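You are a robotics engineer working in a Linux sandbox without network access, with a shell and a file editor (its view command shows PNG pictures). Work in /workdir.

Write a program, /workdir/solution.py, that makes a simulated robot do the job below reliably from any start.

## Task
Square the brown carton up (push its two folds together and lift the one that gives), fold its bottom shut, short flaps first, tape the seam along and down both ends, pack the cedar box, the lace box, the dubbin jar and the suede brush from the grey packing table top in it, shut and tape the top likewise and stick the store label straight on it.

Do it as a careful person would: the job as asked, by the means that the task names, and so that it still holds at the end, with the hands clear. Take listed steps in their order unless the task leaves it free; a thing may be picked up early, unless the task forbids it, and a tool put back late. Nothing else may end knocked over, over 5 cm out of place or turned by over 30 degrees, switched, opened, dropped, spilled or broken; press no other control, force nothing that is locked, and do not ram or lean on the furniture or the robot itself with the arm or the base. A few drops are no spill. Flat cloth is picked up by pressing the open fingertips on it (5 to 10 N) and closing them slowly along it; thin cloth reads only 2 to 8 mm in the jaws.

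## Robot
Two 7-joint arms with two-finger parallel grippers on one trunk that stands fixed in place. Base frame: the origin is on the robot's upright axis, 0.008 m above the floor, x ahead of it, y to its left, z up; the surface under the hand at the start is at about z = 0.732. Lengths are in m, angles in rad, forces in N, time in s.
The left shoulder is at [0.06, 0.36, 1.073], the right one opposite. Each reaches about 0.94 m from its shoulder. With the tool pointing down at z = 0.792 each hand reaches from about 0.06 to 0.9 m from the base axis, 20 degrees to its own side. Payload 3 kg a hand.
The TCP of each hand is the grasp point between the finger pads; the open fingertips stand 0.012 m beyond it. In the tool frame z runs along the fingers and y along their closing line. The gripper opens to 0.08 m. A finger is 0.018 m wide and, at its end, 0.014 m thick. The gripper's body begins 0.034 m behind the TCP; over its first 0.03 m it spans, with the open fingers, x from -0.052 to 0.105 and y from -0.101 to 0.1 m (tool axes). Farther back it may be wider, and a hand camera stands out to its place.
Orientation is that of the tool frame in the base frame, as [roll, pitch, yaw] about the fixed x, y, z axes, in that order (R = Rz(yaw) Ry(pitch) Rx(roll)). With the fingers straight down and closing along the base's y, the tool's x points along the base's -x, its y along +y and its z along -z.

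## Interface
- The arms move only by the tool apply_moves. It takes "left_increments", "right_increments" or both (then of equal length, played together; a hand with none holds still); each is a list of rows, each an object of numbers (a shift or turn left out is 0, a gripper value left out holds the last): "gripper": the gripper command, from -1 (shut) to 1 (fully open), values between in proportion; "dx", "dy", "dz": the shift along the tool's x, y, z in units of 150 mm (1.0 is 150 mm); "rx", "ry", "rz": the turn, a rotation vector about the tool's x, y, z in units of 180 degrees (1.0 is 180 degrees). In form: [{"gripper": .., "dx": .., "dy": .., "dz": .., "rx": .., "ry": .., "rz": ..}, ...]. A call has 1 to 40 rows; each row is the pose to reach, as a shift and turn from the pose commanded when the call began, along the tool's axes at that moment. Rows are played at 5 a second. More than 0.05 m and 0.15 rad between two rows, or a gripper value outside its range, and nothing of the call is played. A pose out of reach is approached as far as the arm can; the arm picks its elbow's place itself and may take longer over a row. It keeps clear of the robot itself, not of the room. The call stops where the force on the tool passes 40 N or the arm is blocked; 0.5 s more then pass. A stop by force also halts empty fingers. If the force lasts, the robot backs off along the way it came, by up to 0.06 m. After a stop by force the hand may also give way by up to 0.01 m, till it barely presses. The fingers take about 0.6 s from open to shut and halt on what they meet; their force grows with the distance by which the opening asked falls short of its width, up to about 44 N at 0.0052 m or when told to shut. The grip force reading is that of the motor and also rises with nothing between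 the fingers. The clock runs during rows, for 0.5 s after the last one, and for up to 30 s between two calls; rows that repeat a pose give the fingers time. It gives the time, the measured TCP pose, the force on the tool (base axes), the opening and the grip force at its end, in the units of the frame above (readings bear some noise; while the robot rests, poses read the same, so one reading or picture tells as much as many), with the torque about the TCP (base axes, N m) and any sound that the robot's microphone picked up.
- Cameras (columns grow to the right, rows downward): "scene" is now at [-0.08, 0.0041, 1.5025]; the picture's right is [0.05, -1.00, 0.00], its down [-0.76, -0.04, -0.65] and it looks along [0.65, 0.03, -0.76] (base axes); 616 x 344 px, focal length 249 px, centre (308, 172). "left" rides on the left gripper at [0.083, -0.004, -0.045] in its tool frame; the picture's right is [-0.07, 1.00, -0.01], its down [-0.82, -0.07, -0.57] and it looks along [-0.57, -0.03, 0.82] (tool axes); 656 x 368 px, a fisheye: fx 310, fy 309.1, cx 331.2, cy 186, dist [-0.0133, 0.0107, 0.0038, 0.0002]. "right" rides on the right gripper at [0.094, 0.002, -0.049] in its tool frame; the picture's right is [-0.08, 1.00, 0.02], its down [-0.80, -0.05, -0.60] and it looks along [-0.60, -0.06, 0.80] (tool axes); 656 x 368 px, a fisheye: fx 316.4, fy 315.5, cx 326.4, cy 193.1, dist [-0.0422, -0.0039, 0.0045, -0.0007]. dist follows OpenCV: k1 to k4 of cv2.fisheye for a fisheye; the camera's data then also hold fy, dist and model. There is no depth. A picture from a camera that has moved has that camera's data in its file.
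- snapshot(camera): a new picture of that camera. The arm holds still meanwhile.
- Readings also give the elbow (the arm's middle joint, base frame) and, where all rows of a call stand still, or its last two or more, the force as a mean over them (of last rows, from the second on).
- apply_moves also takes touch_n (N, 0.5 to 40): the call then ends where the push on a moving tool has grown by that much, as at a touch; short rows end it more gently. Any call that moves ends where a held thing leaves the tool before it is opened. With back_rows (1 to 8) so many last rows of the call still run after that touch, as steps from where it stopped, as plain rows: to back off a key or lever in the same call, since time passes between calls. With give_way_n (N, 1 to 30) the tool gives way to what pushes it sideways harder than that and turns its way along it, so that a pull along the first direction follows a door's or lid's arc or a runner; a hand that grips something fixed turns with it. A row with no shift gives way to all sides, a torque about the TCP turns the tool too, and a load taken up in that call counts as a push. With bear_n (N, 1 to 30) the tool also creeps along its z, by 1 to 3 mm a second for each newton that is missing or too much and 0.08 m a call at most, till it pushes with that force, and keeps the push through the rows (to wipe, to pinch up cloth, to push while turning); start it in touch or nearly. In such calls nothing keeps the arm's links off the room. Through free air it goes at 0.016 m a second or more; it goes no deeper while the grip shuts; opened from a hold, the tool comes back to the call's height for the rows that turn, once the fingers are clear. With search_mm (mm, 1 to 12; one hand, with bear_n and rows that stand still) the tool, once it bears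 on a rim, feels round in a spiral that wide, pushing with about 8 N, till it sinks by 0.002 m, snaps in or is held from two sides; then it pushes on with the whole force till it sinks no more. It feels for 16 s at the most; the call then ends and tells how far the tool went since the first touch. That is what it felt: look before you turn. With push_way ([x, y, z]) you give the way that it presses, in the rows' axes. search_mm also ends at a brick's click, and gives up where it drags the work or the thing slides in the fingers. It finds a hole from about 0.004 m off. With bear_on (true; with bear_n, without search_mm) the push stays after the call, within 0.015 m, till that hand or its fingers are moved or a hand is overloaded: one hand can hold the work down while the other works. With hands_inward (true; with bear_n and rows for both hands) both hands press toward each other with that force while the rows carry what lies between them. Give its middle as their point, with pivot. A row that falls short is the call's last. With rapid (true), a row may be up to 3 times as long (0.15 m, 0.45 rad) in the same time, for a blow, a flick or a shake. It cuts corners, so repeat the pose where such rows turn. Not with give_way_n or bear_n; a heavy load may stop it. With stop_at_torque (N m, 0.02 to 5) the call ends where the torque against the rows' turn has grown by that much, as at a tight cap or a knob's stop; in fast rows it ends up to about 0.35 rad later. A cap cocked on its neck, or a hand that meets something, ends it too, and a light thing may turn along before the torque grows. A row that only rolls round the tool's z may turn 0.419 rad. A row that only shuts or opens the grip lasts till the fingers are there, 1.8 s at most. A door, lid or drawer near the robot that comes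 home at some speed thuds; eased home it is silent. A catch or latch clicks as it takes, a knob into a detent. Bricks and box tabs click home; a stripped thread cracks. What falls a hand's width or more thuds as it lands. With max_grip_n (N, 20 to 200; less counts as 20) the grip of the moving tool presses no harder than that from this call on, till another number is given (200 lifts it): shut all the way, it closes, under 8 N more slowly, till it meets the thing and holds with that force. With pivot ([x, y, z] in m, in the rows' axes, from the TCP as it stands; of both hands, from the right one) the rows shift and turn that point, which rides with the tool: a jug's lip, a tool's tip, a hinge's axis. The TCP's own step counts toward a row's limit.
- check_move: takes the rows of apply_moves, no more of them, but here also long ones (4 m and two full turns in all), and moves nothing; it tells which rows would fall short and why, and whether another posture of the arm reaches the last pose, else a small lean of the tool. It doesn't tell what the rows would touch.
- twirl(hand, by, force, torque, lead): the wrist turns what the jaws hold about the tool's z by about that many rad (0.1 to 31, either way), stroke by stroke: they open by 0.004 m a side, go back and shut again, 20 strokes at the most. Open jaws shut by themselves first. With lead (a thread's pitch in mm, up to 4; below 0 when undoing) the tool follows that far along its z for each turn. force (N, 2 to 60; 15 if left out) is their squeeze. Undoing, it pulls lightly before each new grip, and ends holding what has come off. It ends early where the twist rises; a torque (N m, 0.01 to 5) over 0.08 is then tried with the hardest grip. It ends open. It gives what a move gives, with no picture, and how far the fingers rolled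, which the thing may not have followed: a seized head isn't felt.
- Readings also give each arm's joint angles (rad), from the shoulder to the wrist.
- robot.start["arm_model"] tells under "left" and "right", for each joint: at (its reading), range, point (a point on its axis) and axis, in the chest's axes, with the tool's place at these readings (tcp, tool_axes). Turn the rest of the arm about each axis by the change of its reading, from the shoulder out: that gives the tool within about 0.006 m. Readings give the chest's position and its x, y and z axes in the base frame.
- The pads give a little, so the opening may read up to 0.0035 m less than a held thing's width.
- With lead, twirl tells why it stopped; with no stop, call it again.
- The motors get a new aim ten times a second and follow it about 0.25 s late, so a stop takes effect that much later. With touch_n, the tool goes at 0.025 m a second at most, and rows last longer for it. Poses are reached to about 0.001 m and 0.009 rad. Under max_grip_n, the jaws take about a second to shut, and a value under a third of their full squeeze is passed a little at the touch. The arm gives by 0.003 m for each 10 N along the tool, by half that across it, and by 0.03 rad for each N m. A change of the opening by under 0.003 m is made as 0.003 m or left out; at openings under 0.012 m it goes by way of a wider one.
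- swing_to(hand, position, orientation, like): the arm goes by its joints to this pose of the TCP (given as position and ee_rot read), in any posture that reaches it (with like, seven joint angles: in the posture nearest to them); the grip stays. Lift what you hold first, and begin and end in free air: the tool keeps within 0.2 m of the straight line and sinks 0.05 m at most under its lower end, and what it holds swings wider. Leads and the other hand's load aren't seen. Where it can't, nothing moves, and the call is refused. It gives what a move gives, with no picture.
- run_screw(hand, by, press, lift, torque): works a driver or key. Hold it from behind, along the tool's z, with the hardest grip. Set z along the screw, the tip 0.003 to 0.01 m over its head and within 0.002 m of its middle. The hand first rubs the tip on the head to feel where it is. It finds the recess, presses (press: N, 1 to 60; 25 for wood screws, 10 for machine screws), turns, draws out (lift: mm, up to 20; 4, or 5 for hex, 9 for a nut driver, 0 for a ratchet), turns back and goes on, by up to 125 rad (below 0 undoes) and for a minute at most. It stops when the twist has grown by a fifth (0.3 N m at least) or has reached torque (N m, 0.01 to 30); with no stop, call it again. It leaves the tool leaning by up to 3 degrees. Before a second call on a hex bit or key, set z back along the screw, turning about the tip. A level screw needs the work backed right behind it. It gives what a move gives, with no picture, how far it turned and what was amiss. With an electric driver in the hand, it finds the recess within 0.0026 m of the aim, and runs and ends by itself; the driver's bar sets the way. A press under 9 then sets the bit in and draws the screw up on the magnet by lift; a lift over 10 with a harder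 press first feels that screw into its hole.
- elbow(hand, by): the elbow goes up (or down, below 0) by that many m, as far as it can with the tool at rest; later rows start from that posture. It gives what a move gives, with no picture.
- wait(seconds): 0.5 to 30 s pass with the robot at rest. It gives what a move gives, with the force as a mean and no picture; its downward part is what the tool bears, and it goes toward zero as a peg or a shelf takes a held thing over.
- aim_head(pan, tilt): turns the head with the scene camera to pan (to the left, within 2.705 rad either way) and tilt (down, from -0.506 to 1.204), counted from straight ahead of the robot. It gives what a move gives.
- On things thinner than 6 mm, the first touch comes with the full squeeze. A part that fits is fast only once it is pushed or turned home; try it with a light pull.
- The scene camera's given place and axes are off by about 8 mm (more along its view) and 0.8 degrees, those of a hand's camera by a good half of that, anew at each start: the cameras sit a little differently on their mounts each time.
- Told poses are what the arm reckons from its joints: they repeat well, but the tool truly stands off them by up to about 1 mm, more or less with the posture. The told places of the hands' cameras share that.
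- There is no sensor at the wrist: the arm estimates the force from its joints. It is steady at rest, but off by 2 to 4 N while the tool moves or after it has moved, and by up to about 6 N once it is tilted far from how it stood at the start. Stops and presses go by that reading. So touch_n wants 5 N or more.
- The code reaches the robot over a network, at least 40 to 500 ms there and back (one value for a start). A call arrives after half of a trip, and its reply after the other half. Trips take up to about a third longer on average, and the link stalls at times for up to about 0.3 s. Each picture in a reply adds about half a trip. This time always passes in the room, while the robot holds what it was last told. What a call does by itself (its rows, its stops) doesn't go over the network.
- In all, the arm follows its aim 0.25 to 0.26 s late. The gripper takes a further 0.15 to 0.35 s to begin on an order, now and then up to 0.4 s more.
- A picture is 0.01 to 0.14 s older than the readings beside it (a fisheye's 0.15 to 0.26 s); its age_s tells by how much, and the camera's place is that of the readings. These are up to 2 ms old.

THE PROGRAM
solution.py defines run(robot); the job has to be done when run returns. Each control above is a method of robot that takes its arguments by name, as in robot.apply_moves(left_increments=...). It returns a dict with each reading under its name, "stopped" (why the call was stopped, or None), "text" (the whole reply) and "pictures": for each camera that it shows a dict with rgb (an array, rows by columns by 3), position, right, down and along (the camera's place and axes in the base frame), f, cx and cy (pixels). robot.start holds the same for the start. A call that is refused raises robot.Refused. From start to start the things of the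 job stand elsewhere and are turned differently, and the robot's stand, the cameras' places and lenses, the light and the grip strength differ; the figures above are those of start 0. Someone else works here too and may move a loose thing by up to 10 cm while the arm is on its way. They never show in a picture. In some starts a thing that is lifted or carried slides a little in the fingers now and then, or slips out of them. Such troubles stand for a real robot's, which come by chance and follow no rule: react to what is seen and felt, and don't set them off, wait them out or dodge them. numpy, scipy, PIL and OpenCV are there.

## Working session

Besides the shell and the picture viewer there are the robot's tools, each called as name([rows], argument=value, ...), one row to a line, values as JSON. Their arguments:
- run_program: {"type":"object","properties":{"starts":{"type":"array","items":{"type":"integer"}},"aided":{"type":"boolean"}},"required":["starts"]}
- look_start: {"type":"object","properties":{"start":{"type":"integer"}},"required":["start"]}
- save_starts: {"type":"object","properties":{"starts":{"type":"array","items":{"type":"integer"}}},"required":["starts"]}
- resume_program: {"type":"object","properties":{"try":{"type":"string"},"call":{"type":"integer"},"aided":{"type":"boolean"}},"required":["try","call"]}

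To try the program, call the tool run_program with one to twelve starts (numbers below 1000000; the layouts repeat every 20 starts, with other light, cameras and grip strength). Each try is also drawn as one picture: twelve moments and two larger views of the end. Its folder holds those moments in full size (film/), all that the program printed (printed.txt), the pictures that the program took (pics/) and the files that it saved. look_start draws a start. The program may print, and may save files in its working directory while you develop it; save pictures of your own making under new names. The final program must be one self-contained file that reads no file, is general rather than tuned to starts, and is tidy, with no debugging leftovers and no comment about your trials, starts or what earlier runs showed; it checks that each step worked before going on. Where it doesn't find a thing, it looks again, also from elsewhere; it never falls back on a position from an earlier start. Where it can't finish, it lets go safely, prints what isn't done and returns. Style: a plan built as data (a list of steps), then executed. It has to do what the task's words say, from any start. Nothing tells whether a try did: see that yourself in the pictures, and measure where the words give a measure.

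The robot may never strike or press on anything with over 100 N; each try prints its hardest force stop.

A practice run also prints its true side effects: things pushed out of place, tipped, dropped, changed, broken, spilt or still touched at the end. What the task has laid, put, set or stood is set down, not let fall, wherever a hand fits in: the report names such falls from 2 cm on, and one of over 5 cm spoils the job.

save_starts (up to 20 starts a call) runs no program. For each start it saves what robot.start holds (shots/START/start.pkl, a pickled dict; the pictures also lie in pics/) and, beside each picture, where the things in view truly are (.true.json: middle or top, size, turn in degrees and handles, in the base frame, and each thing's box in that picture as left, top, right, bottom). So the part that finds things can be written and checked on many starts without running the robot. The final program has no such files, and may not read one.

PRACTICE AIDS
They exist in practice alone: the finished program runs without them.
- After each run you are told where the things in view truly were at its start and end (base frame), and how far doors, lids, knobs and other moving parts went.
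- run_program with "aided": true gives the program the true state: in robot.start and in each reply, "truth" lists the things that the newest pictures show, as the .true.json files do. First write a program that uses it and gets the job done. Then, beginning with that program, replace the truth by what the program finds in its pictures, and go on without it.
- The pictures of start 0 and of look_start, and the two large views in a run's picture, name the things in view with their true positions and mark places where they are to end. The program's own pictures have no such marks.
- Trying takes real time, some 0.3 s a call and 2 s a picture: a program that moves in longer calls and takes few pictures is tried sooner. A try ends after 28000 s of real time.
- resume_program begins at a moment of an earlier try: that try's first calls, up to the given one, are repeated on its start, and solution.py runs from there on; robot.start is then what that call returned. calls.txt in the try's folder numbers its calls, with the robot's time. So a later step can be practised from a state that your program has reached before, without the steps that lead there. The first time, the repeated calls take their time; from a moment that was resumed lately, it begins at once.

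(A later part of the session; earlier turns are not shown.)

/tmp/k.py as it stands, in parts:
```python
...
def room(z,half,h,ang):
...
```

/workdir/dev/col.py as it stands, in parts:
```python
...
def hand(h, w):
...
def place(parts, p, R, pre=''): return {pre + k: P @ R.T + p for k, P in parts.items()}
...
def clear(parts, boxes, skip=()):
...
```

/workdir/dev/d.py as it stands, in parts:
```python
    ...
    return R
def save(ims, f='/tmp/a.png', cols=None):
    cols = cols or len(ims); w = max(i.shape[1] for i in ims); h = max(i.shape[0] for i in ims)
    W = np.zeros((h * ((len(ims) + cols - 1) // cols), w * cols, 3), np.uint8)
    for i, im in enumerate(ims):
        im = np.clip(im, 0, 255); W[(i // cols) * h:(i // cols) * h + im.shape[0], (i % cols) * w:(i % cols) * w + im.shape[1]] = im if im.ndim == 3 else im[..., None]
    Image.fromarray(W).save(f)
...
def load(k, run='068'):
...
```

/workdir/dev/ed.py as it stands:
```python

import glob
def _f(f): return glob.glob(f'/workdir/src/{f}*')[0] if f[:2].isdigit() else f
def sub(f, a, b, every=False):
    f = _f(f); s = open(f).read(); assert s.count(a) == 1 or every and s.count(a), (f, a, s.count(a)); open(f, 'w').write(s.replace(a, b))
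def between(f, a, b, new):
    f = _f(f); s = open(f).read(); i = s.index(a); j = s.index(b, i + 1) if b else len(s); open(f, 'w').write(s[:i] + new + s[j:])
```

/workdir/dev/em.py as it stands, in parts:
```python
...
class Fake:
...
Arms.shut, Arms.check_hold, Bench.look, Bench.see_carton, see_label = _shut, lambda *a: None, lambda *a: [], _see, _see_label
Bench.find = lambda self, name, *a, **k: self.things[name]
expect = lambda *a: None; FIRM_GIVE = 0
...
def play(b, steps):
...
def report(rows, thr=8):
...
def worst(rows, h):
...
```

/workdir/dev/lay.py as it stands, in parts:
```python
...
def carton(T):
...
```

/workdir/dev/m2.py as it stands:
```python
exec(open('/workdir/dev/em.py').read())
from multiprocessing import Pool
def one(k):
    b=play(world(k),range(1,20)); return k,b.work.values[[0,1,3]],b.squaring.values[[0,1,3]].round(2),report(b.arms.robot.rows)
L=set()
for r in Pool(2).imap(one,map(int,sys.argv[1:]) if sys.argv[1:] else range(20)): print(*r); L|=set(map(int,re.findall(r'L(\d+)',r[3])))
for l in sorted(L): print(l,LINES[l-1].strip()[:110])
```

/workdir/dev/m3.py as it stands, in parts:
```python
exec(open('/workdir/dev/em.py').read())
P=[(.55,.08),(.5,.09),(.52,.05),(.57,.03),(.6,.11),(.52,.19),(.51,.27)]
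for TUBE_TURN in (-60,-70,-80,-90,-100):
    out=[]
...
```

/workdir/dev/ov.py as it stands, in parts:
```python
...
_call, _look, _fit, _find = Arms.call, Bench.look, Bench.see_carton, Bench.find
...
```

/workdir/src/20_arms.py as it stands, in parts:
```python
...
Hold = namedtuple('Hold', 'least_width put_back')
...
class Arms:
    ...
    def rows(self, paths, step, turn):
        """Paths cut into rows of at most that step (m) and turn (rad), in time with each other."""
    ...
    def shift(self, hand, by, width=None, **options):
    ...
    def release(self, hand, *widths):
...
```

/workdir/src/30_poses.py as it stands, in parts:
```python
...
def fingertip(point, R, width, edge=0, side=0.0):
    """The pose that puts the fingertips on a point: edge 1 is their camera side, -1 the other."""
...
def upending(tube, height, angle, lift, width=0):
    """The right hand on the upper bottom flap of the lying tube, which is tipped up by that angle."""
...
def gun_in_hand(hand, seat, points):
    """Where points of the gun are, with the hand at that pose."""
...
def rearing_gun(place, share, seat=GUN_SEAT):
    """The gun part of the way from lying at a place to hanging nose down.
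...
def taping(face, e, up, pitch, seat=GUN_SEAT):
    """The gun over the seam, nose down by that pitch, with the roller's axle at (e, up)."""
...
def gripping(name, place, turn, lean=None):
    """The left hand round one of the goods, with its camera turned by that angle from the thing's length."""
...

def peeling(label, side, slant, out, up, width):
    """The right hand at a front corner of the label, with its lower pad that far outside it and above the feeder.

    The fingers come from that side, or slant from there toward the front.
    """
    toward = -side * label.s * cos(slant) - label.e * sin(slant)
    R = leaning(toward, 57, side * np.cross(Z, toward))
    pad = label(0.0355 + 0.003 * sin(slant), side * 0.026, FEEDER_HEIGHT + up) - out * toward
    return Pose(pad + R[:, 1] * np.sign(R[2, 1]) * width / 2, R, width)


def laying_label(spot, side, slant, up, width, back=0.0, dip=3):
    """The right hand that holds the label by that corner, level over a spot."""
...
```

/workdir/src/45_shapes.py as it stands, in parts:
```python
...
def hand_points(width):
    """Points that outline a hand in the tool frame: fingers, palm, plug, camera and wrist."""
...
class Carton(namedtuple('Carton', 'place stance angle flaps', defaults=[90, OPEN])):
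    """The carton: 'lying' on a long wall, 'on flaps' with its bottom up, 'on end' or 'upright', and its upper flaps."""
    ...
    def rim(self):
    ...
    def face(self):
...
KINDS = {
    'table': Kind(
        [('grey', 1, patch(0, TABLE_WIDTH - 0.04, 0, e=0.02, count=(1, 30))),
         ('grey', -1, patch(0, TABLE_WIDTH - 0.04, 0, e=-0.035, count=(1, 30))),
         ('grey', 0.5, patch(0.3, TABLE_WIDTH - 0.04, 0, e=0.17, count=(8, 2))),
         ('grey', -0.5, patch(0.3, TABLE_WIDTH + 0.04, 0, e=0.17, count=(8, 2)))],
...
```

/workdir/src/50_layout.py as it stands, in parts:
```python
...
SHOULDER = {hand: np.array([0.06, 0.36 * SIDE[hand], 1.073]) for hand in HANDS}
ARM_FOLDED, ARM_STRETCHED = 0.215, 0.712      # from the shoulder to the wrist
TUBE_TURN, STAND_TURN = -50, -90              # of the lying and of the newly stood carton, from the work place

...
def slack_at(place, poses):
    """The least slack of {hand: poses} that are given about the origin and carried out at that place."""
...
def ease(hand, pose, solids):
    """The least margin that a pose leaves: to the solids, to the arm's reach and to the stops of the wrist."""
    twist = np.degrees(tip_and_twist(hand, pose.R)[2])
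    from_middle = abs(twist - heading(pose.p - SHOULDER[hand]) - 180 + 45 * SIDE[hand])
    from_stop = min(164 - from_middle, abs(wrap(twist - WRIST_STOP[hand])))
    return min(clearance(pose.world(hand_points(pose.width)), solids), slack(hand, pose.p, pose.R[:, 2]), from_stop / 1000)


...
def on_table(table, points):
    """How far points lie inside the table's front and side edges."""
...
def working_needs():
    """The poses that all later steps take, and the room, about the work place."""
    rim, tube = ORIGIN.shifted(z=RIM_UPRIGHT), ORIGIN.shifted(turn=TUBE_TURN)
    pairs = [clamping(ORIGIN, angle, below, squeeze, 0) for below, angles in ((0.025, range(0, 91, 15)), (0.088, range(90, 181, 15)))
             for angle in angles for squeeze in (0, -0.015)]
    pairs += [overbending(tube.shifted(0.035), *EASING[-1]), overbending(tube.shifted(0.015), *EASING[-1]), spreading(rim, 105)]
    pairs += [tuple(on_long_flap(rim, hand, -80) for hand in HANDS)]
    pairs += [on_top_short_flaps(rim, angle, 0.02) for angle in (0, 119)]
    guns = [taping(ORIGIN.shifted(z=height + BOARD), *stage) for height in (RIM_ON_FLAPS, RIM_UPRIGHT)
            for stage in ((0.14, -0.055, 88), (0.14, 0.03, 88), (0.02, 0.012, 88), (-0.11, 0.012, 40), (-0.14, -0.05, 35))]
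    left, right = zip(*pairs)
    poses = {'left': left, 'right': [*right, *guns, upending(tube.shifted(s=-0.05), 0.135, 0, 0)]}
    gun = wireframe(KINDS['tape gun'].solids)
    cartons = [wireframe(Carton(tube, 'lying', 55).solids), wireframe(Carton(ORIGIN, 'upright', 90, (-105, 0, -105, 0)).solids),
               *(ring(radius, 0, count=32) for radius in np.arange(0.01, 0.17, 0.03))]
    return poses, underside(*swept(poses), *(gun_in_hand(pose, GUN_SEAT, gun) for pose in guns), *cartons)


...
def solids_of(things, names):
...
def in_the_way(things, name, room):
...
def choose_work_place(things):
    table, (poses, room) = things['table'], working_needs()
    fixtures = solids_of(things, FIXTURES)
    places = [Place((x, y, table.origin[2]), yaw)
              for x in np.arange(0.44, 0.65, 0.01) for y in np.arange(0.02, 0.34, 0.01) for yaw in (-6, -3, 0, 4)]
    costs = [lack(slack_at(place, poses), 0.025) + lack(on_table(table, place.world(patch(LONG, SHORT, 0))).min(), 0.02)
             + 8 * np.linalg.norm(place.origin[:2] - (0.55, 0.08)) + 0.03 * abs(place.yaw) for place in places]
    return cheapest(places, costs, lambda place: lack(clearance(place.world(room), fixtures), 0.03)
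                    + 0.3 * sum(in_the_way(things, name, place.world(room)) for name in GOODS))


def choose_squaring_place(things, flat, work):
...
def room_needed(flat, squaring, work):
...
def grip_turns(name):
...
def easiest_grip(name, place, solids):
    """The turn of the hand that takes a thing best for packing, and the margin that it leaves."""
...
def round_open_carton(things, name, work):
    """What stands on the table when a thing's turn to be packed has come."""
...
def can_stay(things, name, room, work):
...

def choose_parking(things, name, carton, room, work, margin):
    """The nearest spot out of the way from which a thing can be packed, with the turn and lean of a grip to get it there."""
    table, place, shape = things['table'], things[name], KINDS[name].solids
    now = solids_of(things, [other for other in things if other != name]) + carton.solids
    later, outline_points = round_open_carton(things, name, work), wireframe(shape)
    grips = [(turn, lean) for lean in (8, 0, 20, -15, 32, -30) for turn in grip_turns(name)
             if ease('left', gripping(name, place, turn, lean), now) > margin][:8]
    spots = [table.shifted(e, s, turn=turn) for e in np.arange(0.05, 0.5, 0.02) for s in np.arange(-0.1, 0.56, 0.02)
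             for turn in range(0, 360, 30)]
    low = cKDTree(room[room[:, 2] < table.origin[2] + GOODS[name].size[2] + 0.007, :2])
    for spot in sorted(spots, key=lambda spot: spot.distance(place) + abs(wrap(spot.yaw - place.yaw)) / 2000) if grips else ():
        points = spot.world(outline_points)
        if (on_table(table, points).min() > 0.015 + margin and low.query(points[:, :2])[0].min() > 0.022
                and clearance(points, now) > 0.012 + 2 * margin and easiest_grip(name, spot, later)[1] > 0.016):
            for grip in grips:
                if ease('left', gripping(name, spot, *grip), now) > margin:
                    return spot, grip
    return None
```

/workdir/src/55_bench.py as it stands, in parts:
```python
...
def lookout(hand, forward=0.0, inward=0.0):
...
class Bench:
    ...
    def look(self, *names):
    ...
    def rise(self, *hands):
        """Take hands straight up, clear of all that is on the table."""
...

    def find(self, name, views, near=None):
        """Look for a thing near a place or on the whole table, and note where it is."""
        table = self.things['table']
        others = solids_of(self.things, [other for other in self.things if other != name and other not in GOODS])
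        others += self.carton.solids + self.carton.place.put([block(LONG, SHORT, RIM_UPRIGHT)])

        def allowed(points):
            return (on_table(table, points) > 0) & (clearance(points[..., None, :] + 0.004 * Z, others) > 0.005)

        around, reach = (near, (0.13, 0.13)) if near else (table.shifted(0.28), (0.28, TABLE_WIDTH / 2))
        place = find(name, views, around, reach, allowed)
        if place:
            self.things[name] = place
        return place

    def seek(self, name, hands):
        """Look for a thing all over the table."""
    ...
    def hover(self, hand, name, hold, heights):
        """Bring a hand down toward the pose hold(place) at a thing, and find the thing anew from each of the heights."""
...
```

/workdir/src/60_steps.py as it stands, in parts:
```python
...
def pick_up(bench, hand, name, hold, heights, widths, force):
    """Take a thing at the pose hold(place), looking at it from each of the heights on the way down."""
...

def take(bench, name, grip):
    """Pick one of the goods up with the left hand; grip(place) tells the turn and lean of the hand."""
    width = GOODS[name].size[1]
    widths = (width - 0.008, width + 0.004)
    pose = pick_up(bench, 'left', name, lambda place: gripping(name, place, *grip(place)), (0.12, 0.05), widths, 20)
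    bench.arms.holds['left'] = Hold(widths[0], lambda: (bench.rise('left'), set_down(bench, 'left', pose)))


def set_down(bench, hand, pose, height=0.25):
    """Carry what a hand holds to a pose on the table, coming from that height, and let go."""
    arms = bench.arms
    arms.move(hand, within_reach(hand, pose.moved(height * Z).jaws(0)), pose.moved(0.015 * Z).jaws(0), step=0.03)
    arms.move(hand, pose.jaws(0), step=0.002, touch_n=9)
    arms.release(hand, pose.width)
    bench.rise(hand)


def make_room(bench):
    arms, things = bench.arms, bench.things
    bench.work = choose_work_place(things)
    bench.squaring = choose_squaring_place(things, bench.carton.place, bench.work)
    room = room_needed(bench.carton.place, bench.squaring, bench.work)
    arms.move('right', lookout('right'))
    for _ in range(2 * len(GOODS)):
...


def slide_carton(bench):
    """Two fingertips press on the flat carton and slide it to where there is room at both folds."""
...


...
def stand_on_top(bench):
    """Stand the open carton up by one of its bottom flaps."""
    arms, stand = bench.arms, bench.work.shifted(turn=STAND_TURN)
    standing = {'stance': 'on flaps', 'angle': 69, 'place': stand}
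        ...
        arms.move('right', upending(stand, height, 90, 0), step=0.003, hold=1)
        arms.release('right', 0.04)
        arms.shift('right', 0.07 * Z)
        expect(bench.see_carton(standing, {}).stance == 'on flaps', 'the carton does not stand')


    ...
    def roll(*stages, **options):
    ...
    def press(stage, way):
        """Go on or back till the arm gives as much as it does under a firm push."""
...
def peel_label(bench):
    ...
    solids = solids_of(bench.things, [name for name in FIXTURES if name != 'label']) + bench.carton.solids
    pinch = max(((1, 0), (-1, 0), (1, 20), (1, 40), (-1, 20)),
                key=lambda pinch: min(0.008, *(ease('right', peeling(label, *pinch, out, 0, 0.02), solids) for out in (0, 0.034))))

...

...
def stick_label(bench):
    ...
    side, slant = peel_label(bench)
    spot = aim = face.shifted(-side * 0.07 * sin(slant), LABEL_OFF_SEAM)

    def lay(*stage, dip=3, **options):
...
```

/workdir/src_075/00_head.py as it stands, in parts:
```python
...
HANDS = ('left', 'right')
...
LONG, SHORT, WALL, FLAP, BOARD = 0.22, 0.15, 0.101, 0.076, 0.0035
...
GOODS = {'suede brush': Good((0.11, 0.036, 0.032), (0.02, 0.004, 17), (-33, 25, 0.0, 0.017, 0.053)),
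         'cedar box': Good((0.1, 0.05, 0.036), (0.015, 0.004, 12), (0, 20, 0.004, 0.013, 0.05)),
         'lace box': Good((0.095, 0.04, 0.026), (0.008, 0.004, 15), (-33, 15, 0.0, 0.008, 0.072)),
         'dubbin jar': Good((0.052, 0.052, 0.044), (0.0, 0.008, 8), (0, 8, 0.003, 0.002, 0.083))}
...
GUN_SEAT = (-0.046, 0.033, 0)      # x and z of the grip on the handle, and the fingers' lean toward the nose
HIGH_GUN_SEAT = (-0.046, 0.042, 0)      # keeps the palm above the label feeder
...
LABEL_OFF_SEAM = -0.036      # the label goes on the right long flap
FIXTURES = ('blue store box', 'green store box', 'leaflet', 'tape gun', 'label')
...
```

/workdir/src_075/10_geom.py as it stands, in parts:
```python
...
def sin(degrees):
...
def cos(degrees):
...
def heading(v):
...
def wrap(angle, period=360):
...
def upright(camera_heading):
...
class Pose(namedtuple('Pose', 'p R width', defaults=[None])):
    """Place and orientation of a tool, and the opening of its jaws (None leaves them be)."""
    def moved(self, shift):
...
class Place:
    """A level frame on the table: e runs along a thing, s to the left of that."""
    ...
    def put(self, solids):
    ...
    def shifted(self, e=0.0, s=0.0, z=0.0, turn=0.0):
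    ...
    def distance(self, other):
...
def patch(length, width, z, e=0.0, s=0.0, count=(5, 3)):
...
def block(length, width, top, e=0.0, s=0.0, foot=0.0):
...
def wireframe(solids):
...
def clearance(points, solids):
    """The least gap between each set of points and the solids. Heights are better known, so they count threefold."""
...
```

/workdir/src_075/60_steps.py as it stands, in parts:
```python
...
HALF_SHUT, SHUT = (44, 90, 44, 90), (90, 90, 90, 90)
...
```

```bash
cd /workdir && cat > /tmp/e.py <<'E'
exec(open('/workdir/dev/ed.py').read())
sub('50', "TUBE_TURN, STAND_TURN = -50, -90              # of the lying and of the newly stood carton, from the work place", "CROSSWISE = -90                               # turn of the lying and of the newly stood carton from the work place")
sub('50', 'TUBE_TURN', 'CROSSWISE', True); sub('60', 'TUBE_TURN', 'CROSSWISE', True); sub('60', 'STAND_TURN', 'CROSSWISE', True)
sub('50', "upending(tube.shifted(s=-0.05), 0.135, 0, 0)]}", "upending(tube, 0.14, 0, 0), upending(tube, 0.14, 90, 0.04)]}")
sub('50', "Carton(tube, 'lying', 55)", "Carton(tube, 'lying', 66)")
sub('60', """        arms.release('right', 0.04)
        arms.shift('right', 0.07 * Z)""", """        arms.release('right', 0.04)
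        arms.shift('right', 0.045 * Z)""")
E
python3 /tmp/e.py; OMP_NUM_THREADS=1 python3 dev/m2.py
```

```text
0 [ 0.58  0.09 -3.  ] [  0.58   0.11 -70.  ] 
1 [0.55 0.08 4.  ] [  0.53   0.08 -90.  ] 
2 [0.5 0.1 0. ] [  0.46   0.08 -90.  ] s8L1498r:J4=3 s14L1592l:J4=5 s17L1498r:J4=4
3 [ 0.52  0.19 -3.  ] [   0.52    0.2  -100.  ] s13L1592l:J4=7
4 [0.56 0.04 0.  ] [  0.58   0.05 -70.  ] 
5 [0.54 0.07 0.  ] [   0.54    0.02 -100.  ] 
6 [0.55 0.1  4.  ] [   0.55    0.07 -100.  ] 
7 [ 0.57  0.04 -3.  ] [   0.57    0.04 -100.  ] 
8 [0.57 0.12 0.  ] [  0.59   0.14 -70.  ] 
9 [0.55 0.06 0.  ] [  0.55   0.04 -80.  ] s1L1329l:J4=3 s14L1305l:J4=8
10 [0.56 0.09 4.  ] [  0.56   0.09 -80.  ] 
11 [0.56 0.08 4.  ] [  0.44   0.07 -97.91] 
12 [0.6  0.09 4.  ] [  0.6    0.08 -90.  ] 
13 [0.55 0.11 0.  ] [  0.61   0.13 -70.  ] 
14 [0.55 0.08 0.  ] [  0.55   0.08 -80.  ] s1L1327l:J7=0 s13L1305l:J7=5
15 [0.55 0.08 0.  ] [  0.55   0.08 -70.  ] 
16 [0.54 0.09 0.  ] [  0.5    0.05 -90.  ] 
17 [ 0.5   0.11 -6.  ] [  0.46   0.14 -90.  ] s1L1347l:J4=6 s8L1533r:J5=2 s11L1592l:J4=4 s17L1533r:J5=6
18 [0.52 0.2  0.  ] [   0.52    0.29 -100.  ] s18L1652r:J2=0!13
19 [0.49 0.09 0.  ] [   0.49    0.04 -100.  ] 
1305 pose = hold(bench.hover(hand, name, hold, heights))
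1327 arms.move(hand, pose.jaws(0), step=0.002, touch_n=9)
1329 bench.rise(hand)
1347 arms.shift('left', 0.065 * Z, step=0.025)
1498 bench.rise('right')
1533 roll((-end - r - 0.02, -0.05, 35), (-end - r - 0.02, 0.03, 45), step=0.015)
1592 bench.rise('left')
1652 lay(0.03, 0, dip=-8, step=0.015, hold=2)
```

```bash
cd /workdir && cat >> dev/em.py <<'E'
_note = Fake.note
def note(s, line, err, kind='row'):
    _note(s, line, err, kind); b = s.__dict__.get('bench')
    if b: s.rows[-1].update(things=dict(b.things), holds={h: b.arms.holds[h] and b.arms.holds[h][0] for h in HANDS}, carton=b.carton)
Fake.note = note
_world = world
def world(k): b = _world(k); b.arms.robot.bench = b; b.arms.robot.rows.clear(); return b
GUNP = wireframe(KINDS['tape gun'].solids)
def clashes(rows, thr=0.006):
    out = {}
    for (step, line), g in itertools.groupby(rows, lambda r: (r['step'], r['line'])):
        g = list(g); T = g[0]['things']
        for h in HANDS:
            H = np.array([Pose(*r['aim'][h]).world(hand_points(round(max(x['w'][h] for x in g[-1:]), 3))) for r in g])
            if np.ptp(H, axis=0).max() < 1e-4: continue
            if g[-1]['holds'][h] == 0.015: H = np.concatenate([H, [gun_in_hand(Pose(*r['aim'][h]), GUN_SEAT, GUNP) for r in g]], 1)
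            L = np.array([np.vstack([np.linspace(r['P'][h][3], r['P'][h][5], 8), r['P'][h][6]]) for r in g])
            for n in T:
                if n == 'table': continue
                S = T[n].put(KINDS[n].solids); handled = min(np.linalg.norm(r['aim'][h][0] - T[n].origin) for r in rows if r['step'] == step) < (0.05 if n in GOODS else 0.1)
                link = min((L @ a.T + b).max(-1).min() for a, b in map(planes_of, S)) - 0.06
                c = min(9 if handled else clearance(H, S).min(), link)
                if c < min(thr, out.get((step, h, n), [9])[0]): out[step, h, n] = (c, f"s{step}L{line}{h[0]}{'*' if c == link else ''}:{n.split()[0]}={c * 1000:.0f}")
    return ' '.join(v[1] for v in out.values())[:260]
E
cat > dev/m2.py <<'E'
exec(open('/workdir/dev/em.py').read())
from multiprocessing import Pool
def one(k):
    b=play(world(k),range(1,20)); R=b.arms.robot.rows; w=b.work
    pickle.dump([{a:r[a] for a in ('step','line','kind','q','aim','w','P')} for r in R],open(f'/tmp/rows{k}.pkl','wb'))
    return k,w.values[[0,1,3]],'cl%.0f sl%.0f'%(1000*clearance(w.world(working_needs()[1]),solids_of(b.things,FIXTURES)),1000*slack_at(w,working_needs()[0])),report(R),'|',clashes(R)
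L=set()
for r in Pool(2).imap(one,map(int,sys.argv[1:]) if sys.argv[1:] else range(20)): print(*r); L|=set(map(int,re.findall(r'L(\d+)',r[3]+r[5])))
for l in sorted(L)[:25]: print(l,LINES[l-1].strip()[:100])
E
time OMP_NUM_THREADS=1 python3 dev/m2.py
```

```text
0 [ 0.58  0.09 -3.  ] cl33 sl42  | s8L1496r:label=5 s9L1573r*:tape=-5 s17L1496r:label=5 s18L1620r*:label=-0
1 [0.55 0.08 4.  ] cl27 sl42  | s9L1573r*:tape=4 s18L1620r*:label=-0
2 [0.5 0.1 0. ] cl28 sl50 s8L1498r:J4=3 s14L1592l:J4=5 s17L1498r:J4=4 | s1L1307l:blue=5 s18L1620r*:label=-0
3 [ 0.52  0.19 -3.  ] cl29 sl22 s13L1592l:J4=7 | s8L1488r:label=2 s17L1488r:label=2 s18L1620r*:label=-0
4 [0.56 0.04 0.  ] cl47 sl24  | s8L1307r:label=5 s9L1573r*:tape=5 s17L1307r:label=5 s18L1620r*:label=-0
5 [0.54 0.07 0.  ] cl76 sl38  | s8L1496r:label=5 s17L1307r:label=5 s18L1620r*:label=-0
6 [0.55 0.1  4.  ] cl26 sl57  | s18L1620r*:label=-0 s18L1661r:tape=-1
7 [ 0.57  0.04 -3.  ] cl47 sl31  | s8L1495r:label=-4 s17L1495r:label=-4 s18L1620r*:label=-0
8 [0.57 0.12 0.  ] cl35 sl32  | s9L1573r*:tape=-5 s18L1620r*:label=-0
9 [0.55 0.06 0.  ] cl42 sl37 s1L1329l:J4=3 s14L1305l:J4=8 | s18L1620r*:label=-0
10 [0.56 0.09 4.  ] cl107 sl54  | s8L1496r:label=6 s17L1496r:label=6 s18L1620r*:label=-0
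11 [0.56 0.08 4.  ] cl24 sl46  | s9L1573r*:tape=-5 s11L1307l:blue=-41 s18L1620r*:label=-0
12 [0.6  0.09 4.  ] cl74 sl23  | s8L1495r:label=5 s17L1495r:label=5
13 [0.55 0.11 0.  ] cl31 sl51  | s9L1573r*:tape=-1 s18L1620r*:label=-0
14 [0.55 0.08 0.  ] cl36 sl53 s1L1327l:J7=0 s13L1305l:J7=5 | s13L1307l:blue=-23 s18L1620r*:label=-0
15 [0.55 0.08 0.  ] cl47 sl53  | s8L1496r:label=5 s17L1307r:label=5 s18L1620r*:label=-0
16 [0.54 0.09 0.  ] cl46 sl55  | s18L1620r*:label=-0
17 [ 0.5   0.11 -6.  ] cl26 sl91 s1L1347l:J4=6 s8L1533r:J5=2 s11L1592l:J4=4 s17L1533r:J5=6 | s9L1573r*:tape=-5 s13L1307l:leaflet=-8 s18L1620r*:label=-0
18 [0.52 0.2  0.  ] cl10 sl15 s18L1652r:J2=0!13 | s9L1571r*:tape=-5 s18L1620r*:label=-0 s18L1661r:tape=-11
19 [0.49 0.09 0.  ] cl91 sl39  | s18L1620r*:label=-0
1305 pose = hold(bench.hover(hand, name, hold, heights))
1307 if not arms.move(hand, pose, step=0.005, touch_n=12):
1327 arms.move(hand, pose.jaws(0), step=0.002, touch_n=9)
1329 bench.rise(hand)
1347 arms.shift('left', 0.065 * Z, step=0.025)
1488 arms.move('right', *[rearing_gun(place, share, seat_at(place)) for share in np.linspace(0.1, 1, 10)]
1495 arms.move('right', *[rearing_gun(place, share, seat) for share in np.linspace(1, 0.02, 11)], step=0.
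1496 arms.move('right', rearing_gun(place, 0, seat), step=0.002, touch_n=10)
1498 bench.rise('right')
1533 roll((-end - r - 0.02, -0.05, 35), (-end - r - 0.02, 0.03, 45), step=0.015)
1571 arms.both(clamping(bench.work, start + 90, below, squeeze, lifts[1]), step=0.003, hold=2)
1573 arms.both(clamping(bench.work, start + 90, below, -0.015, lifts[1]), step=0.005)
1592 bench.rise('left')
1620 corner((0.034, 0.003, 0.02), (0.019, -0.003, 0.02), (0.004, -0.003, 0.02), (0, -0.003, 0.02), (0, 0,
1652 lay(0.03, 0, dip=-8, step=0.015, hold=2)
1661 lay(0.018, 0.014, 0.03, step=0.004)
real	0m57.435s
user	1m47.868s
sys	0m0.100s
```

```bash
cd /workdir && cat > dev/m4.py <<'E'
exec(open('/workdir/dev/em.py').read())
from PIL import Image
def px(P): P = np.asarray(P).reshape(-1, 3); return np.c_[(0.85 - P[:, 1]) * 330, (1.1 - P[:, 0]) * 330].astype(np.int32)
def poly(im, solids, col):
    for s in solids: cv2.polylines(im, [cv2.convexHull(px(s))], True, col, 1)
ims=[]
for k in map(int, sys.argv[1:]):
    b=world(k); T0=dict(b.things); flat=b.carton.place; play(b,[1]); T=b.things; w,f=b.work,b.squaring; room=room_needed(flat,f,w)
    print(k,[(n, in_the_way(T,n,room), round(easiest_grip(n,T[n],round_open_carton(T,n,w))[1],3)) for n in GOODS if not can_stay(T,n,room,w)], [(n[:4],round(T[n].distance(T0[n]),2)) for n in GOODS if T[n] is not T0[n]])
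    im = np.full((300, 520, 3), 255, np.uint8); zt = w.origin[2]
    for p, z in zip(px(room), room[:, 2] - zt):
        if z < 0.08: cv2.circle(im, tuple(map(int, p)), 2, (255, 200, 200) if z < 0.05 else (225, 225, 225), -1)
    poly(im, T['table'].put([block(0.7, 1.2, 0.01, 0.35)]), (0, 0, 0)); poly(im, solids_of(T, FIXTURES), (0, 0, 0)); poly(im, solids_of(T0, GOODS), (0, 0, 255)); poly(im, solids_of(T, GOODS), (0, 160, 0))
    sh = [block(.37, .253, .01)]; poly(im, flat.put(sh), (200, 120, 0)); poly(im, f.put(sh), (255, 0, 255)); poly(im, w.put([block(.22, .15, .1)]), (255, 0, 0)); cv2.putText(im, str(k), (5, 15), 0, 0.5, (0, 0, 0)); ims.append(im)
ims+=[ims[0]*0]*(len(ims)%2); Image.fromarray(np.vstack([np.hstack(ims[i:i+2]) for i in range(0,len(ims),2)])).save('/tmp/a.png')
E
OMP_NUM_THREADS=1 python3 dev/m4.py 11 14 17 18
```

```text
11 [('suede brush', np.False_, np.float64(-0.041))] []
14 [('lace box', np.False_, np.float64(-0.023))] [('sued', 0.14), ('dubb', 0.25)]
17 [('lace box', np.True_, np.float64(-0.037))] [('sued', 0.02), ('dubb', 0.1)]
18 [] [('dubb', 0.05)]
```

View /tmp/a.png

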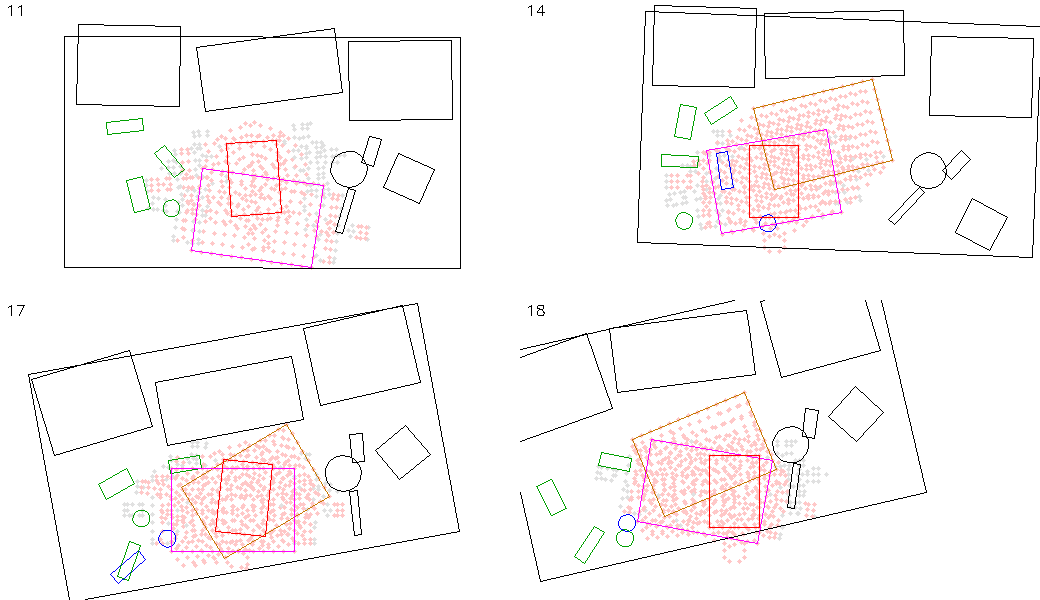

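```bash
cd /workdir
cat > dev/m3.py <<'E'
exec(open('/workdir/dev/em.py').read())
for p in [(.55,.08),(.5,.06),(.5,.11),(.52,.2),(.48,.1),(.52,.27)]:
    out=[]
    for yaw in (-6,0,6):
        b=world(1); z=b.carton.place.origin[2]; b.work=Place([*p,z],yaw); o=''
        for st,i in (('on flaps',8),('upright',17)):
            b.carton=Carton(b.work,st,90,HALF_SHUT); play(b,[i]); R=[r for r in b.arms.robot.rows if r['step']==i and ('roll(' in LINES[r['line']-1] or 'press(' in LINES[r['line']-1])]
            o+=worst(R,'right')+' '
        t=taping(b.carton.face,-0.14,-0.05,35); out.append(o+'lat%.0f'%(heading(t.R[:,2])-heading(t.p-0.207*t.R[:,2]-SHOULDER['right'])))
        play(b,[18]); out[-1]+=' lab '+worst([r for r in b.arms.robot.rows if r['step']==18],'right')
    print(p,' | '.join(out))
E
OMP_NUM_THREADS=1 python3 dev/m3.py; cat > dev/m1.py <<'E'
exec(open('/workdir/dev/em.py').read())
R=pickle.load(open(f'/tmp/rows{sys.argv[1]}.pkl','rb')); h=HANDS[sys.argv[3]=='r']
for (step,line),g in itertools.groupby([r for r in R if r['step']==int(sys.argv[2])],lambda r:(r['step'],r['line'])):
    g=list(g); r=g[-1]
    if np.ptp([x['q'][h] for x in g],axis=0).max()>0.01: print(line,r['aim'][h][0].round(2),np.degrees(r['q'][h]).round().astype(int),LINES[line-1].strip()[:30])
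E
python3 dev/m1.py 18 18 r
```

```text
(0.55, 0.08) J5=12 J5=20 lat31 lab J2=39 | J5=23 J5=26 lat43 lab J2=39 | J4=23 J4=29 lat56 lab J2=39
(0.5, 0.06) J5= 0 J5= 0 lat25 lab J4=35 | J4= 9 J5= 9 lat38 lab J2=39 | J4= 4 J4=16 lat52 lab J2=39
(0.5, 0.11) J5= 2 J5= 3 lat21 lab J4=35 | J5=12 J5=18 lat33 lab J2=39 | J4=20 J4=30 lat45 lab J2=39
(0.52, 0.2) J5= 4 J5= 7 lat18 lab J5=38 | J5=14 J5=17 lat28 lab J2=39 | J5=24 J5=27 lat39 lab J2=39
(0.48, 0.1) J5= 0 J5= 2 lat18 lab J4=30 | J5= 7 J5=12 lat30 lab J2=39 | J4=13 J5=16 lat43 lab J2=39
(0.52, 0.27) J5= 1 J5= 4 lat14 lab J5=34 | J5=11 J5=14 lat24 lab J2=39 | J4=17 J4=16 lat34 lab J2=39
1640 [ 0.52 -0.03  1.06] [ 32   1   1 120  10  54 -62] arms, face = bench.arms, bench
1611 [ 0.71 -0.21  0.93] [ 22  30 -10  98   6  53 -39] label = bench.hover('right', '
1619 [ 0.66 -0.19  0.84] [ 68  46 -47 117 -62  27  44] corner((0.034, 0.1, 0.02), (0.
1620 [ 0.69 -0.21  0.81] [ 63  51 -47 113 -63  23  45] corner((0.034, 0.003, 0.02), (
1622 [ 0.69 -0.21  0.88] [ 65  42 -49 116 -63  26  39] corner((-0.006, 0.033, 0), (-0
1623 [ 0.69 -0.21  0.95] [ 68  32 -51 118 -62  31  31] corner((-0.006, 0.14, 0), step
1650 [0.56 0.03 0.95] [ -48   99   80  127    3   10 -199] lay(0.11, 0, 0.1, step=0.03, t
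1652 [0.56 0.13 0.87] [ -29   99   78  111   23   10 -209] lay(0.03, 0, dip=-8, step=0.01
1656 [0.56 0.13 0.86] [ -30   99   77  111   11    9 -209] lay(0.018, 0, step=0.004)
1661 [0.56 0.1  0.86] [ -35   99   76  115   10   10 -209] lay(0.018, 0.014, 0.03, step=0
1662 [0.56 0.03 0.93] [ -47   98   78  126   12   11 -208] lay(0.08, 0.014, 0.1)
1664 [0.56 0.03 1.02] [ -48   90   87  129   15    9 -200] bench.rise(*HANDS)
1665 [ 0.38 -0.47  1.15] [-162   47  152  143  -21   81    2] arms.move('right', lookout('ri
```

```bash
cd /workdir && cat > /tmp/e.py <<'E'
exec(open('/workdir/dev/ed.py').read())
sub('50', "for yaw in (-6, -3, 0, 4)]", "for yaw in (0, 3, 6)]")
sub('50', "+ 0.03 * abs(place.yaw) for place", "+ 0.03 * abs(place.yaw - 3) for place")
sub('50', "upending(tube, 0.14, 90, 0.04)]}", "upending(tube, 0.14, 90, 0.04),\n                                     laying_label(rim.shifted(s=LABEL_OFF_SEAM, z=BOARD), 1, 0, 0.018, 0.014, 0.02)]}")
sub('50', "ARM_FOLDED, ARM_STRETCHED = 0.215,", "ARM_FOLDED, ARM_STRETCHED = 0.22,")
sub('50', "min(164 - from_middle", "min(160 - from_middle")
between('50', 'def choose_parking', '', '''def possible_grips(name, place, solids, margin):
    """The turns and leans with which the hand can take a thing, leaving that margin."""
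    return [(turn, lean) for lean in (8, 0, 20, -15, 32, -30) for turn in grip_turns(name)
            if ease('left', gripping(name, place, turn, lean), solids) > margin]


def choose_parking(things, name, solids, room, work, margin):
    """The nearest spot out of the way from which a thing can be packed, with the turn and lean of a grip to get it there."""
    table, place, shape = things['table'], things[name], wireframe(KINDS[name].solids)
    later, grips = round_open_carton(things, name, work), possible_grips(name, place, solids, margin)[:8]
    spots = [table.shifted(e, s, turn=turn) for e in np.arange(0.05, 0.5, 0.02) for s in np.arange(-0.1, 0.56, 0.02)
             for turn in range(0, 360, 30)]
    low = cKDTree(room[room[:, 2] < table.origin[2] + GOODS[name].size[2] + 0.007, :2])
    for spot in sorted(spots, key=lambda spot: spot.distance(place) + abs(wrap(spot.yaw - place.yaw)) / 2000) if grips else ():
        points = spot.world(shape)
        if (on_table(table, points).min() > 0.015 + margin and low.query(points[:, :2])[0].min() > 0.025
                and clearance(points, solids) > 0.012 + 2 * margin and easiest_grip(name, spot, later)[1] > 0.016):
            for grip in grips:
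                if ease('left', gripping(name, spot, *grip), solids) > margin:
                    return spot, grip
    return None


def choose_drag(name, place, solids):
    """The nearest spot with room for a grip to which a thing can be dragged, and the turn of the hand that drags it."""
    shape = wireframe(KINDS[name].solids)
    gap = min(clearance(place.world(shape), solids), 0.008)
    turns = [turn for turn in (90, 270) if ease('left', dragging(name, place, turn), solids) > 0]
    for length, way, turn in itertools.product(np.arange(0.02, 0.15, 0.01), range(0, 360, 15), turns):
        path = [place.shifted(far * cos(way), far * sin(way)) for far in np.linspace(length, 0, 4, endpoint=False)]
        if (all(clearance(spot.world(shape), solids) >= gap for spot in path) and possible_grips(name, path[0], solids, 0.015)
                and all(ease('left', dragging(name, spot, turn), solids) > 0 for spot in path)):
            return path[0], turn
    return None


''')
sub('30', "def peeling(", '''def dragging(name, place, turn):
    """The left fingertips on top of one of the goods, with the palm along it."""
    length, _, height = GOODS[name].size
    return fingertip(place(z=height), upright(place.yaw + turn), length - 0.05)


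def peeling(''')
sub('55', "    def find(self, name, views, near=None):", '''    def solids_round(self, name):
        return solids_of(self.things, [other for other in self.things if other != name]) + self.carton.solids

    def find(self, name, views, near=None):''')
between('60', 'def take(bench', 'def set_down', '''def take(bench, name, grip):
    """Pick one of the goods up with the left hand; grip(place) tells the turn and lean of the hand."""
    width = GOODS[name].size[1]
    widths = (width - 0.008, width + 0.004)

    def hold(place):
        pose = gripping(name, place, *grip(place))
        expect(ease('left', pose, bench.solids_round(name)) > -0.003, f'the hand has no room at the {name}')
        return pose

    pose = pick_up(bench, 'left', name, hold, (0.12, 0.05), widths, 20)
    bench.arms.holds['left'] = Hold(widths[0], lambda: (bench.rise('left'), set_down(bench, 'left', pose)))


''')
between('60', 'def make_room', 'def slide_carton', '''def carry(bench, name, spot, grip):
    take(bench, name, lambda place: grip)
    bench.arms.shift('left', 0.065 * Z, step=0.025)
    set_down(bench, 'left', gripping(name, spot, *grip), 0.065)


def drag(bench, name, spot, turn):
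    start = dragging(name, bench.hover('left', name, lambda place: dragging(name, place, turn), (0.12, 0.05)), turn)
    bench.arms.move('left', start.moved(0.012 * Z), hold=2)
    bench.arms.move('left', start.moved(0.001 * Z), step=0.003)
    bench.arms.move('left', *[start.moved(0.001 * Z)] * 6, dragging(name, spot, turn).moved(0.001 * Z), step=0.006, bear_n=7)
    bench.rise('left')


def move_aside(bench, names, room):
    """Bring one of these goods to a better spot, if there is any. Tells whether there was."""
    things = bench.things
    carries = ((carry, name, choose_parking(things, name, bench.solids_round(name), room, bench.work, margin))
               for margin in (0.012, 0.003) for name in names)
    drags = ((drag, name, choose_drag(name, things[name], bench.solids_round(name)))
             for name in names if not possible_grips(name, things[name], bench.solids_round(name), 0.003))
    for move, name, way in itertools.chain(carries, drags):
        if way:
            move(bench, name, *way)
            if not bench.find(name, bench.look('left'), near=way[0]):
                bench.seek(name, ['left'])
            return True
    return False


def make_room(bench):
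    things = bench.things
    bench.work = choose_work_place(things)
    bench.squaring = choose_squaring_place(things, bench.carton.place, bench.work)
    room = room_needed(bench.carton.place, bench.squaring, bench.work)
    bench.arms.move('right', lookout('right'))
    for _ in range(3 * len(GOODS)):
        if not move_aside(bench, [name for name in GOODS if not can_stay(things, name, room, bench.work)], room):
            break


''')
sub('60', "max(((1, 0), (-1, 0), (1, 20), (1, 40), (-1, 20)),", "max(((1, 0), (1, 20), (1, 40), (-1, 0), (-1, 20)),")
sub('60', """    lay(0.018, 0.014, 0.03, step=0.004)
    lay(0.08, 0.014, 0.1)""", """    lay(0.018, 0.014, 0.02, step=0.004)
    lay(0.05, 0.014, 0.03, step=0.008)
    lay(0.1, 0.014, 0.1)""")
sub('/workdir/dev/em.py', "Bench.find = lambda self, name, *a, **k: self.things[name]", "def _find(self, name, views, near=None): self.things[name] = near or self.things[name]; return self.things[name]\nBench.find = _find")
sub('/workdir/dev/em.py', "map(planes_of, S)) - 0.06", "map(planes_of, S)) - 0.05")
sub('/workdir/dev/em.py', "def clashes(rows, thr=0.006)", "def clashes(rows, thr=0.004)")
E
python3 /tmp/e.py; time OMP_NUM_THREADS=1 python3 dev/m2.py
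```

```text
0 [0.55 0.09 3.  ] cl35 sl48  | 
1 [0.54 0.08 3.  ] cl37 sl34  | 
2 [0.5 0.1 3. ] cl28 sl31 s8L1332r:J4=4 s17L1332r:J4=4 | 
3 [0.51 0.19 3.  ] cl28 sl24 s13L1645l:J4=7 | s8L1541r:label=2 s17L1541r:label=2
4 [0.57 0.05 3.  ] cl47 sl26  | 
5 [0.53 0.08 3.  ] cl70 sl26  | 
6 [0.55 0.14 0.  ] cl30 sl34  | 
7 [0.55 0.08 3.  ] cl62 sl39  | s8L1548r:label=-4 s17L1548r:label=-4
8 [0.56 0.11 3.  ] cl28 sl43  | 
9 [0.55 0.06 0.  ] cl42 sl32 s1L1361l:J4=5 s14L1331l:J4=8 | 
10 [0.56 0.09 3.  ] cl107 sl52  | 
11 [0.56 0.08 3.  ] cl24 sl43  | 
12 [0.6  0.09 3.  ] cl74 sl24  | 
13 [0.52 0.1  3.  ] cl29 sl40  | 
14 [0.55 0.08 3.  ] cl38 sl39 s1L1359l:J7=0 s13L1331l:J7=1 | s13L1333l:blue=-23
15 [0.52 0.08 3.  ] cl47 sl23  | 
16 [0.55 0.08 3.  ] cl34 sl37  | 
17 [0.45 0.11 3.  ] cl39 sl28 s1L1366l:J4=6 s8L1586r:J5=4 s17L1577l:J4=1 | 
18 [0.52 0.19 3.  ] cl1 sl19  | s18L1705r:tape=-7
19 [0.5  0.09 3.  ] cl70 sl25  | 
1331 pose = hold(bench.hover(hand, name, hold, heights))
1332 arms.move(hand, pose.moved(0.035 * Z))
1333 if not arms.move(hand, pose, step=0.005, touch_n=12):
1359 arms.move(hand, pose.jaws(0), step=0.002, touch_n=9)
1361 bench.rise(hand)
1366 bench.arms.shift('left', 0.065 * Z, step=0.025)
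1541 arms.move('right', *[rearing_gun(place, share, seat_at(place)) for share in np.linspace(0.1, 1, 10)]
1548 arms.move('right', *[rearing_gun(place, share, seat) for share in np.linspace(1, 0.02, 11)], step=0.
1577 arms.shift('left', 0.2 * face.s + 0.05 * Z)
1586 roll((-end - r - 0.02, -0.05, 35), (-end - r - 0.02, 0.03, 45), step=0.015)
1645 bench.rise('left')
1705 lay(0.03, 0, dip=-8, step=0.015, hold=2)
real	0m57.496s
user	1m48.980s
sys	0m0.149s
```

```bash
cd /workdir && cat > dev/m5.py <<'E'
exec(open('/workdir/dev/em.py').read())
poses,room=working_needs()
for k,L in ((18,[(.52,.19,3),(.52,.21,3),(.51,.23,3),(.5,.25,3),(.5,.27,6),(.49,.29,6),(.51,.25,0)]),(17,[(.45,.11,3),(.48,.11,3),(.5,.11,0),(.5,.11,3),(.5,.13,3)])):
  b=world(k); T=b.things
  for x,y,a in L:
    w=Place((x,y,T['table'].origin[2]),a); P=w.world(room); o=[]
    for n in ('tape gun','leaflet'):
        c=clearance(P[:,None],solids_of(T,[n])); o+=[n,round(c.min(),3),room[c.argmin()]]
    s=min((slack_at(w,{h:[p]}),h,i-len(poses[h])) for h in HANDS for i,p in enumerate(poses[h]))
    print(k,x,y,a,'edge %.3f'%on_table(T['table'],w.world(patch(LONG,SHORT,0))).min(),'slack %.3f'%s[0],s[1:],*o)
E
python3 dev/m5.py
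```

```text
18 0.52 0.19 3 edge 0.011 slack 0.019 ('right', -2) tape gun 0.001 [-0.011 -0.18   0.028] leaflet 0.167 [0.236 0.029 0.12 ]
18 0.52 0.21 3 edge 0.015 slack 0.005 ('right', -2) tape gun -0.008 [-0.011 -0.191  0.028] leaflet 0.164 [0.236 0.029 0.12 ]
18 0.51 0.23 3 edge 0.010 slack -0.003 ('right', -2) tape gun 0.002 [-0.026 -0.191  0.028] leaflet 0.171 [0.236 0.029 0.12 ]
18 0.5 0.25 3 edge 0.005 slack -0.011 ('right', -2) tape gun 0.011 [ 0.095 -0.21   0.062] leaflet 0.179 [0.236 0.029 0.12 ]
18 0.5 0.27 6 edge 0.012 slack -0.029 ('right', -2) tape gun 0.011 [ 0.095 -0.21   0.062] leaflet 0.177 [0.236 0.029 0.12 ]
18 0.49 0.29 6 edge 0.007 slack -0.039 ('right', -2) tape gun 0.028 [ 0.095 -0.21   0.062] leaflet 0.184 [0.236 0.029 0.12 ]
18 0.51 0.25 0 edge 0.012 slack -0.015 ('right', -2) tape gun 0.011 [ 0.095 -0.21   0.062] leaflet 0.169 [0.236 0.029 0.12 ]
17 0.45 0.11 3 edge 0.047 slack 0.028 ('right', -9) tape gun 0.039 [ 0.069 -0.22   0.069] leaflet 0.073 [0.236 0.029 0.12 ]
17 0.48 0.11 3 edge 0.077 slack 0.035 ('right', -9) tape gun 0.032 [ 0.06  -0.22   0.067] leaflet 0.044 [0.236 0.029 0.12 ]
17 0.5 0.11 0 edge 0.093 slack 0.055 ('right', -9) tape gun 0.029 [ 0.05  -0.221  0.066] leaflet 0.025 [0.236 0.029 0.12 ]
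17 0.5 0.11 3 edge 0.096 slack 0.042 ('right', -9) tape gun 0.028 [ 0.05  -0.221  0.066] leaflet 0.024 [0.236 0.029 0.12 ]
17 0.5 0.13 3 edge 0.100 slack 0.060 ('right', -9) tape gun 0.047 [ 0.05  -0.255  0.074] leaflet 0.02 [0.236 0.029 0.12 ]
```

```bash
cd /workdir && cat > /tmp/e.py <<'E'
exec(open('/workdir/dev/ed.py').read())
sub('50', "upending(tube, 0.14, 90, 0.04),\n                                     laying_label(rim.shifted(s=LABEL_OFF_SEAM, z=BOARD), 1, 0, 0.018, 0.014, 0.02)]}", "upending(tube, 0.14, 90, 0.02)]}")
sub('50', "np.arange(0.44, 0.65, 0.01)", "np.arange(0.49, 0.63, 0.01)")
sub('60', "        arms.shift('right', 0.045 * Z)", "        arms.move('right', upending(stand, height, 90, 0.02, 0.04), upending(stand.shifted(s=-0.01), height, 90, 0.04, 0.04))")
between('30', 'def dragging', 'def peeling', '''def dragging(name, place, turn):
    return fingertip(place(z=GOODS[name].size[2]), upright(place.yaw + turn), 0)


''')
sub('50', '''    turns = [turn for turn in (90, 270) if ease('left', dragging(name, place, turn), solids) > 0]
    for length, way, turn in itertools.product(np.arange(0.02, 0.15, 0.01), range(0, 360, 15), turns):
        path = [place.shifted(far * cos(way), far * sin(way)) for far in np.linspace(length, 0, 4, endpoint=False)]''',
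'''    turn = max(range(0, 360, 10), key=lambda turn: ease('left', dragging(name, place, turn), solids))
    for length, way in itertools.product(np.arange(0.02, 0.15, 0.01), range(0, 360, 15)):
        path = [place.shifted(far * cos(way), far * sin(way)) for far in np.linspace(length, 0, 5)]''')
sub('60', '''    spot = aim = face.shifted(-side * 0.07 * sin(slant), LABEL_OFF_SEAM)
''', '''    fixtures = solids_of(bench.things, FIXTURES)
    spot = aim = max((face.shifted(e, LABEL_OFF_SEAM) for e in (0, -0.025, 0.025, -0.055, 0.055)),
                     key=lambda spot: min(0.015, *(ease('right', laying_label(spot, side, slant, 0.018, 0, back), fixtures) for back in (0, 0.02))))
''')
E
python3 /tmp/e.py; time OMP_NUM_THREADS=1 python3 dev/m2.py 2 3 6 11 12 14 17 18; cat > dev/m5.py <<'E'
exec(open('/workdir/dev/em.py').read())
for k in (7,3):
    T=world(k).things; g=T['tape gun']; S=solids_of(T,['label']); print(g.values,T['label'].values)
    for seat in (GUN_SEAT,HIGH_GUN_SEAT):
      o=[]
      for sh in np.linspace(0,1,11):
        p=rearing_gun(g,sh,seat); c=clearance(p.world(hand_points(0.022))[:,None],S); o.append(f'{c.min()*1000:.0f}'+(str(hand_points(0.022)[c.argmin()]) if c.min()<0 else ''))
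      print(*o)
E
python3 dev/m5.py
```

```text
2 [0.5 0.1 3. ] cl28 sl31 s8L1329r:J4=4 s17L1329r:J4=4 | 
3 [0.51 0.19 3.  ] cl28 sl28 s13L1642l:J4=7 | s8L1538r:label=2 s17L1538r:label=2
6 [0.55 0.12 3.  ] cl32 sl49  | 
11 [0.56 0.08 3.  ] cl24 sl43  | 
12 [0.6 0.1 3. ] cl74 sl22  | 
14 [0.55 0.08 3.  ] cl38 sl39 s1L1356l:J7=0 | 
17 [0.49 0.11 3.  ] cl29 sl38 s1L1363l:J4=6 s11L1642l:J4=5 s13L1642l:J4=7 | s14L1330l:suede=-7
18 [0.52 0.2  0.  ] cl10 sl19  | s18L1704r:tape=0
1329 arms.move(hand, pose.moved(0.035 * Z))
1330 if not arms.move(hand, pose, step=0.005, touch_n=12):
1356 arms.move(hand, pose.jaws(0), step=0.002, touch_n=9)
1363 bench.arms.shift('left', 0.065 * Z, step=0.025)
1538 arms.move('right', *[rearing_gun(place, share, seat_at(place)) for share in np.linspace(0.1, 1, 10)]
1642 bench.rise('left')
1704 lay(0.03, 0, dip=-8, step=0.015, hold=2)
[ 0.629 -0.314  0.736 35.951] [   0.691   -0.464    0.736 -181.011]
-5[-0.021 -0.102 -0.035] 46 65 81 135 168 180 191 197 204 224
6 55 65 94 157 186 194 201 203 206 224
[ 0.641 -0.101  0.745 25.748] [   0.671   -0.254    0.745 -166.509]
-21[-0.021 -0.102 -0.035] 36 40 70 135 168 180 191 197 204 220
6 39 43 94 157 186 194 201 203 206 220
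real	0m24.227s
user	0m46.089s
sys	0m0.145s
```

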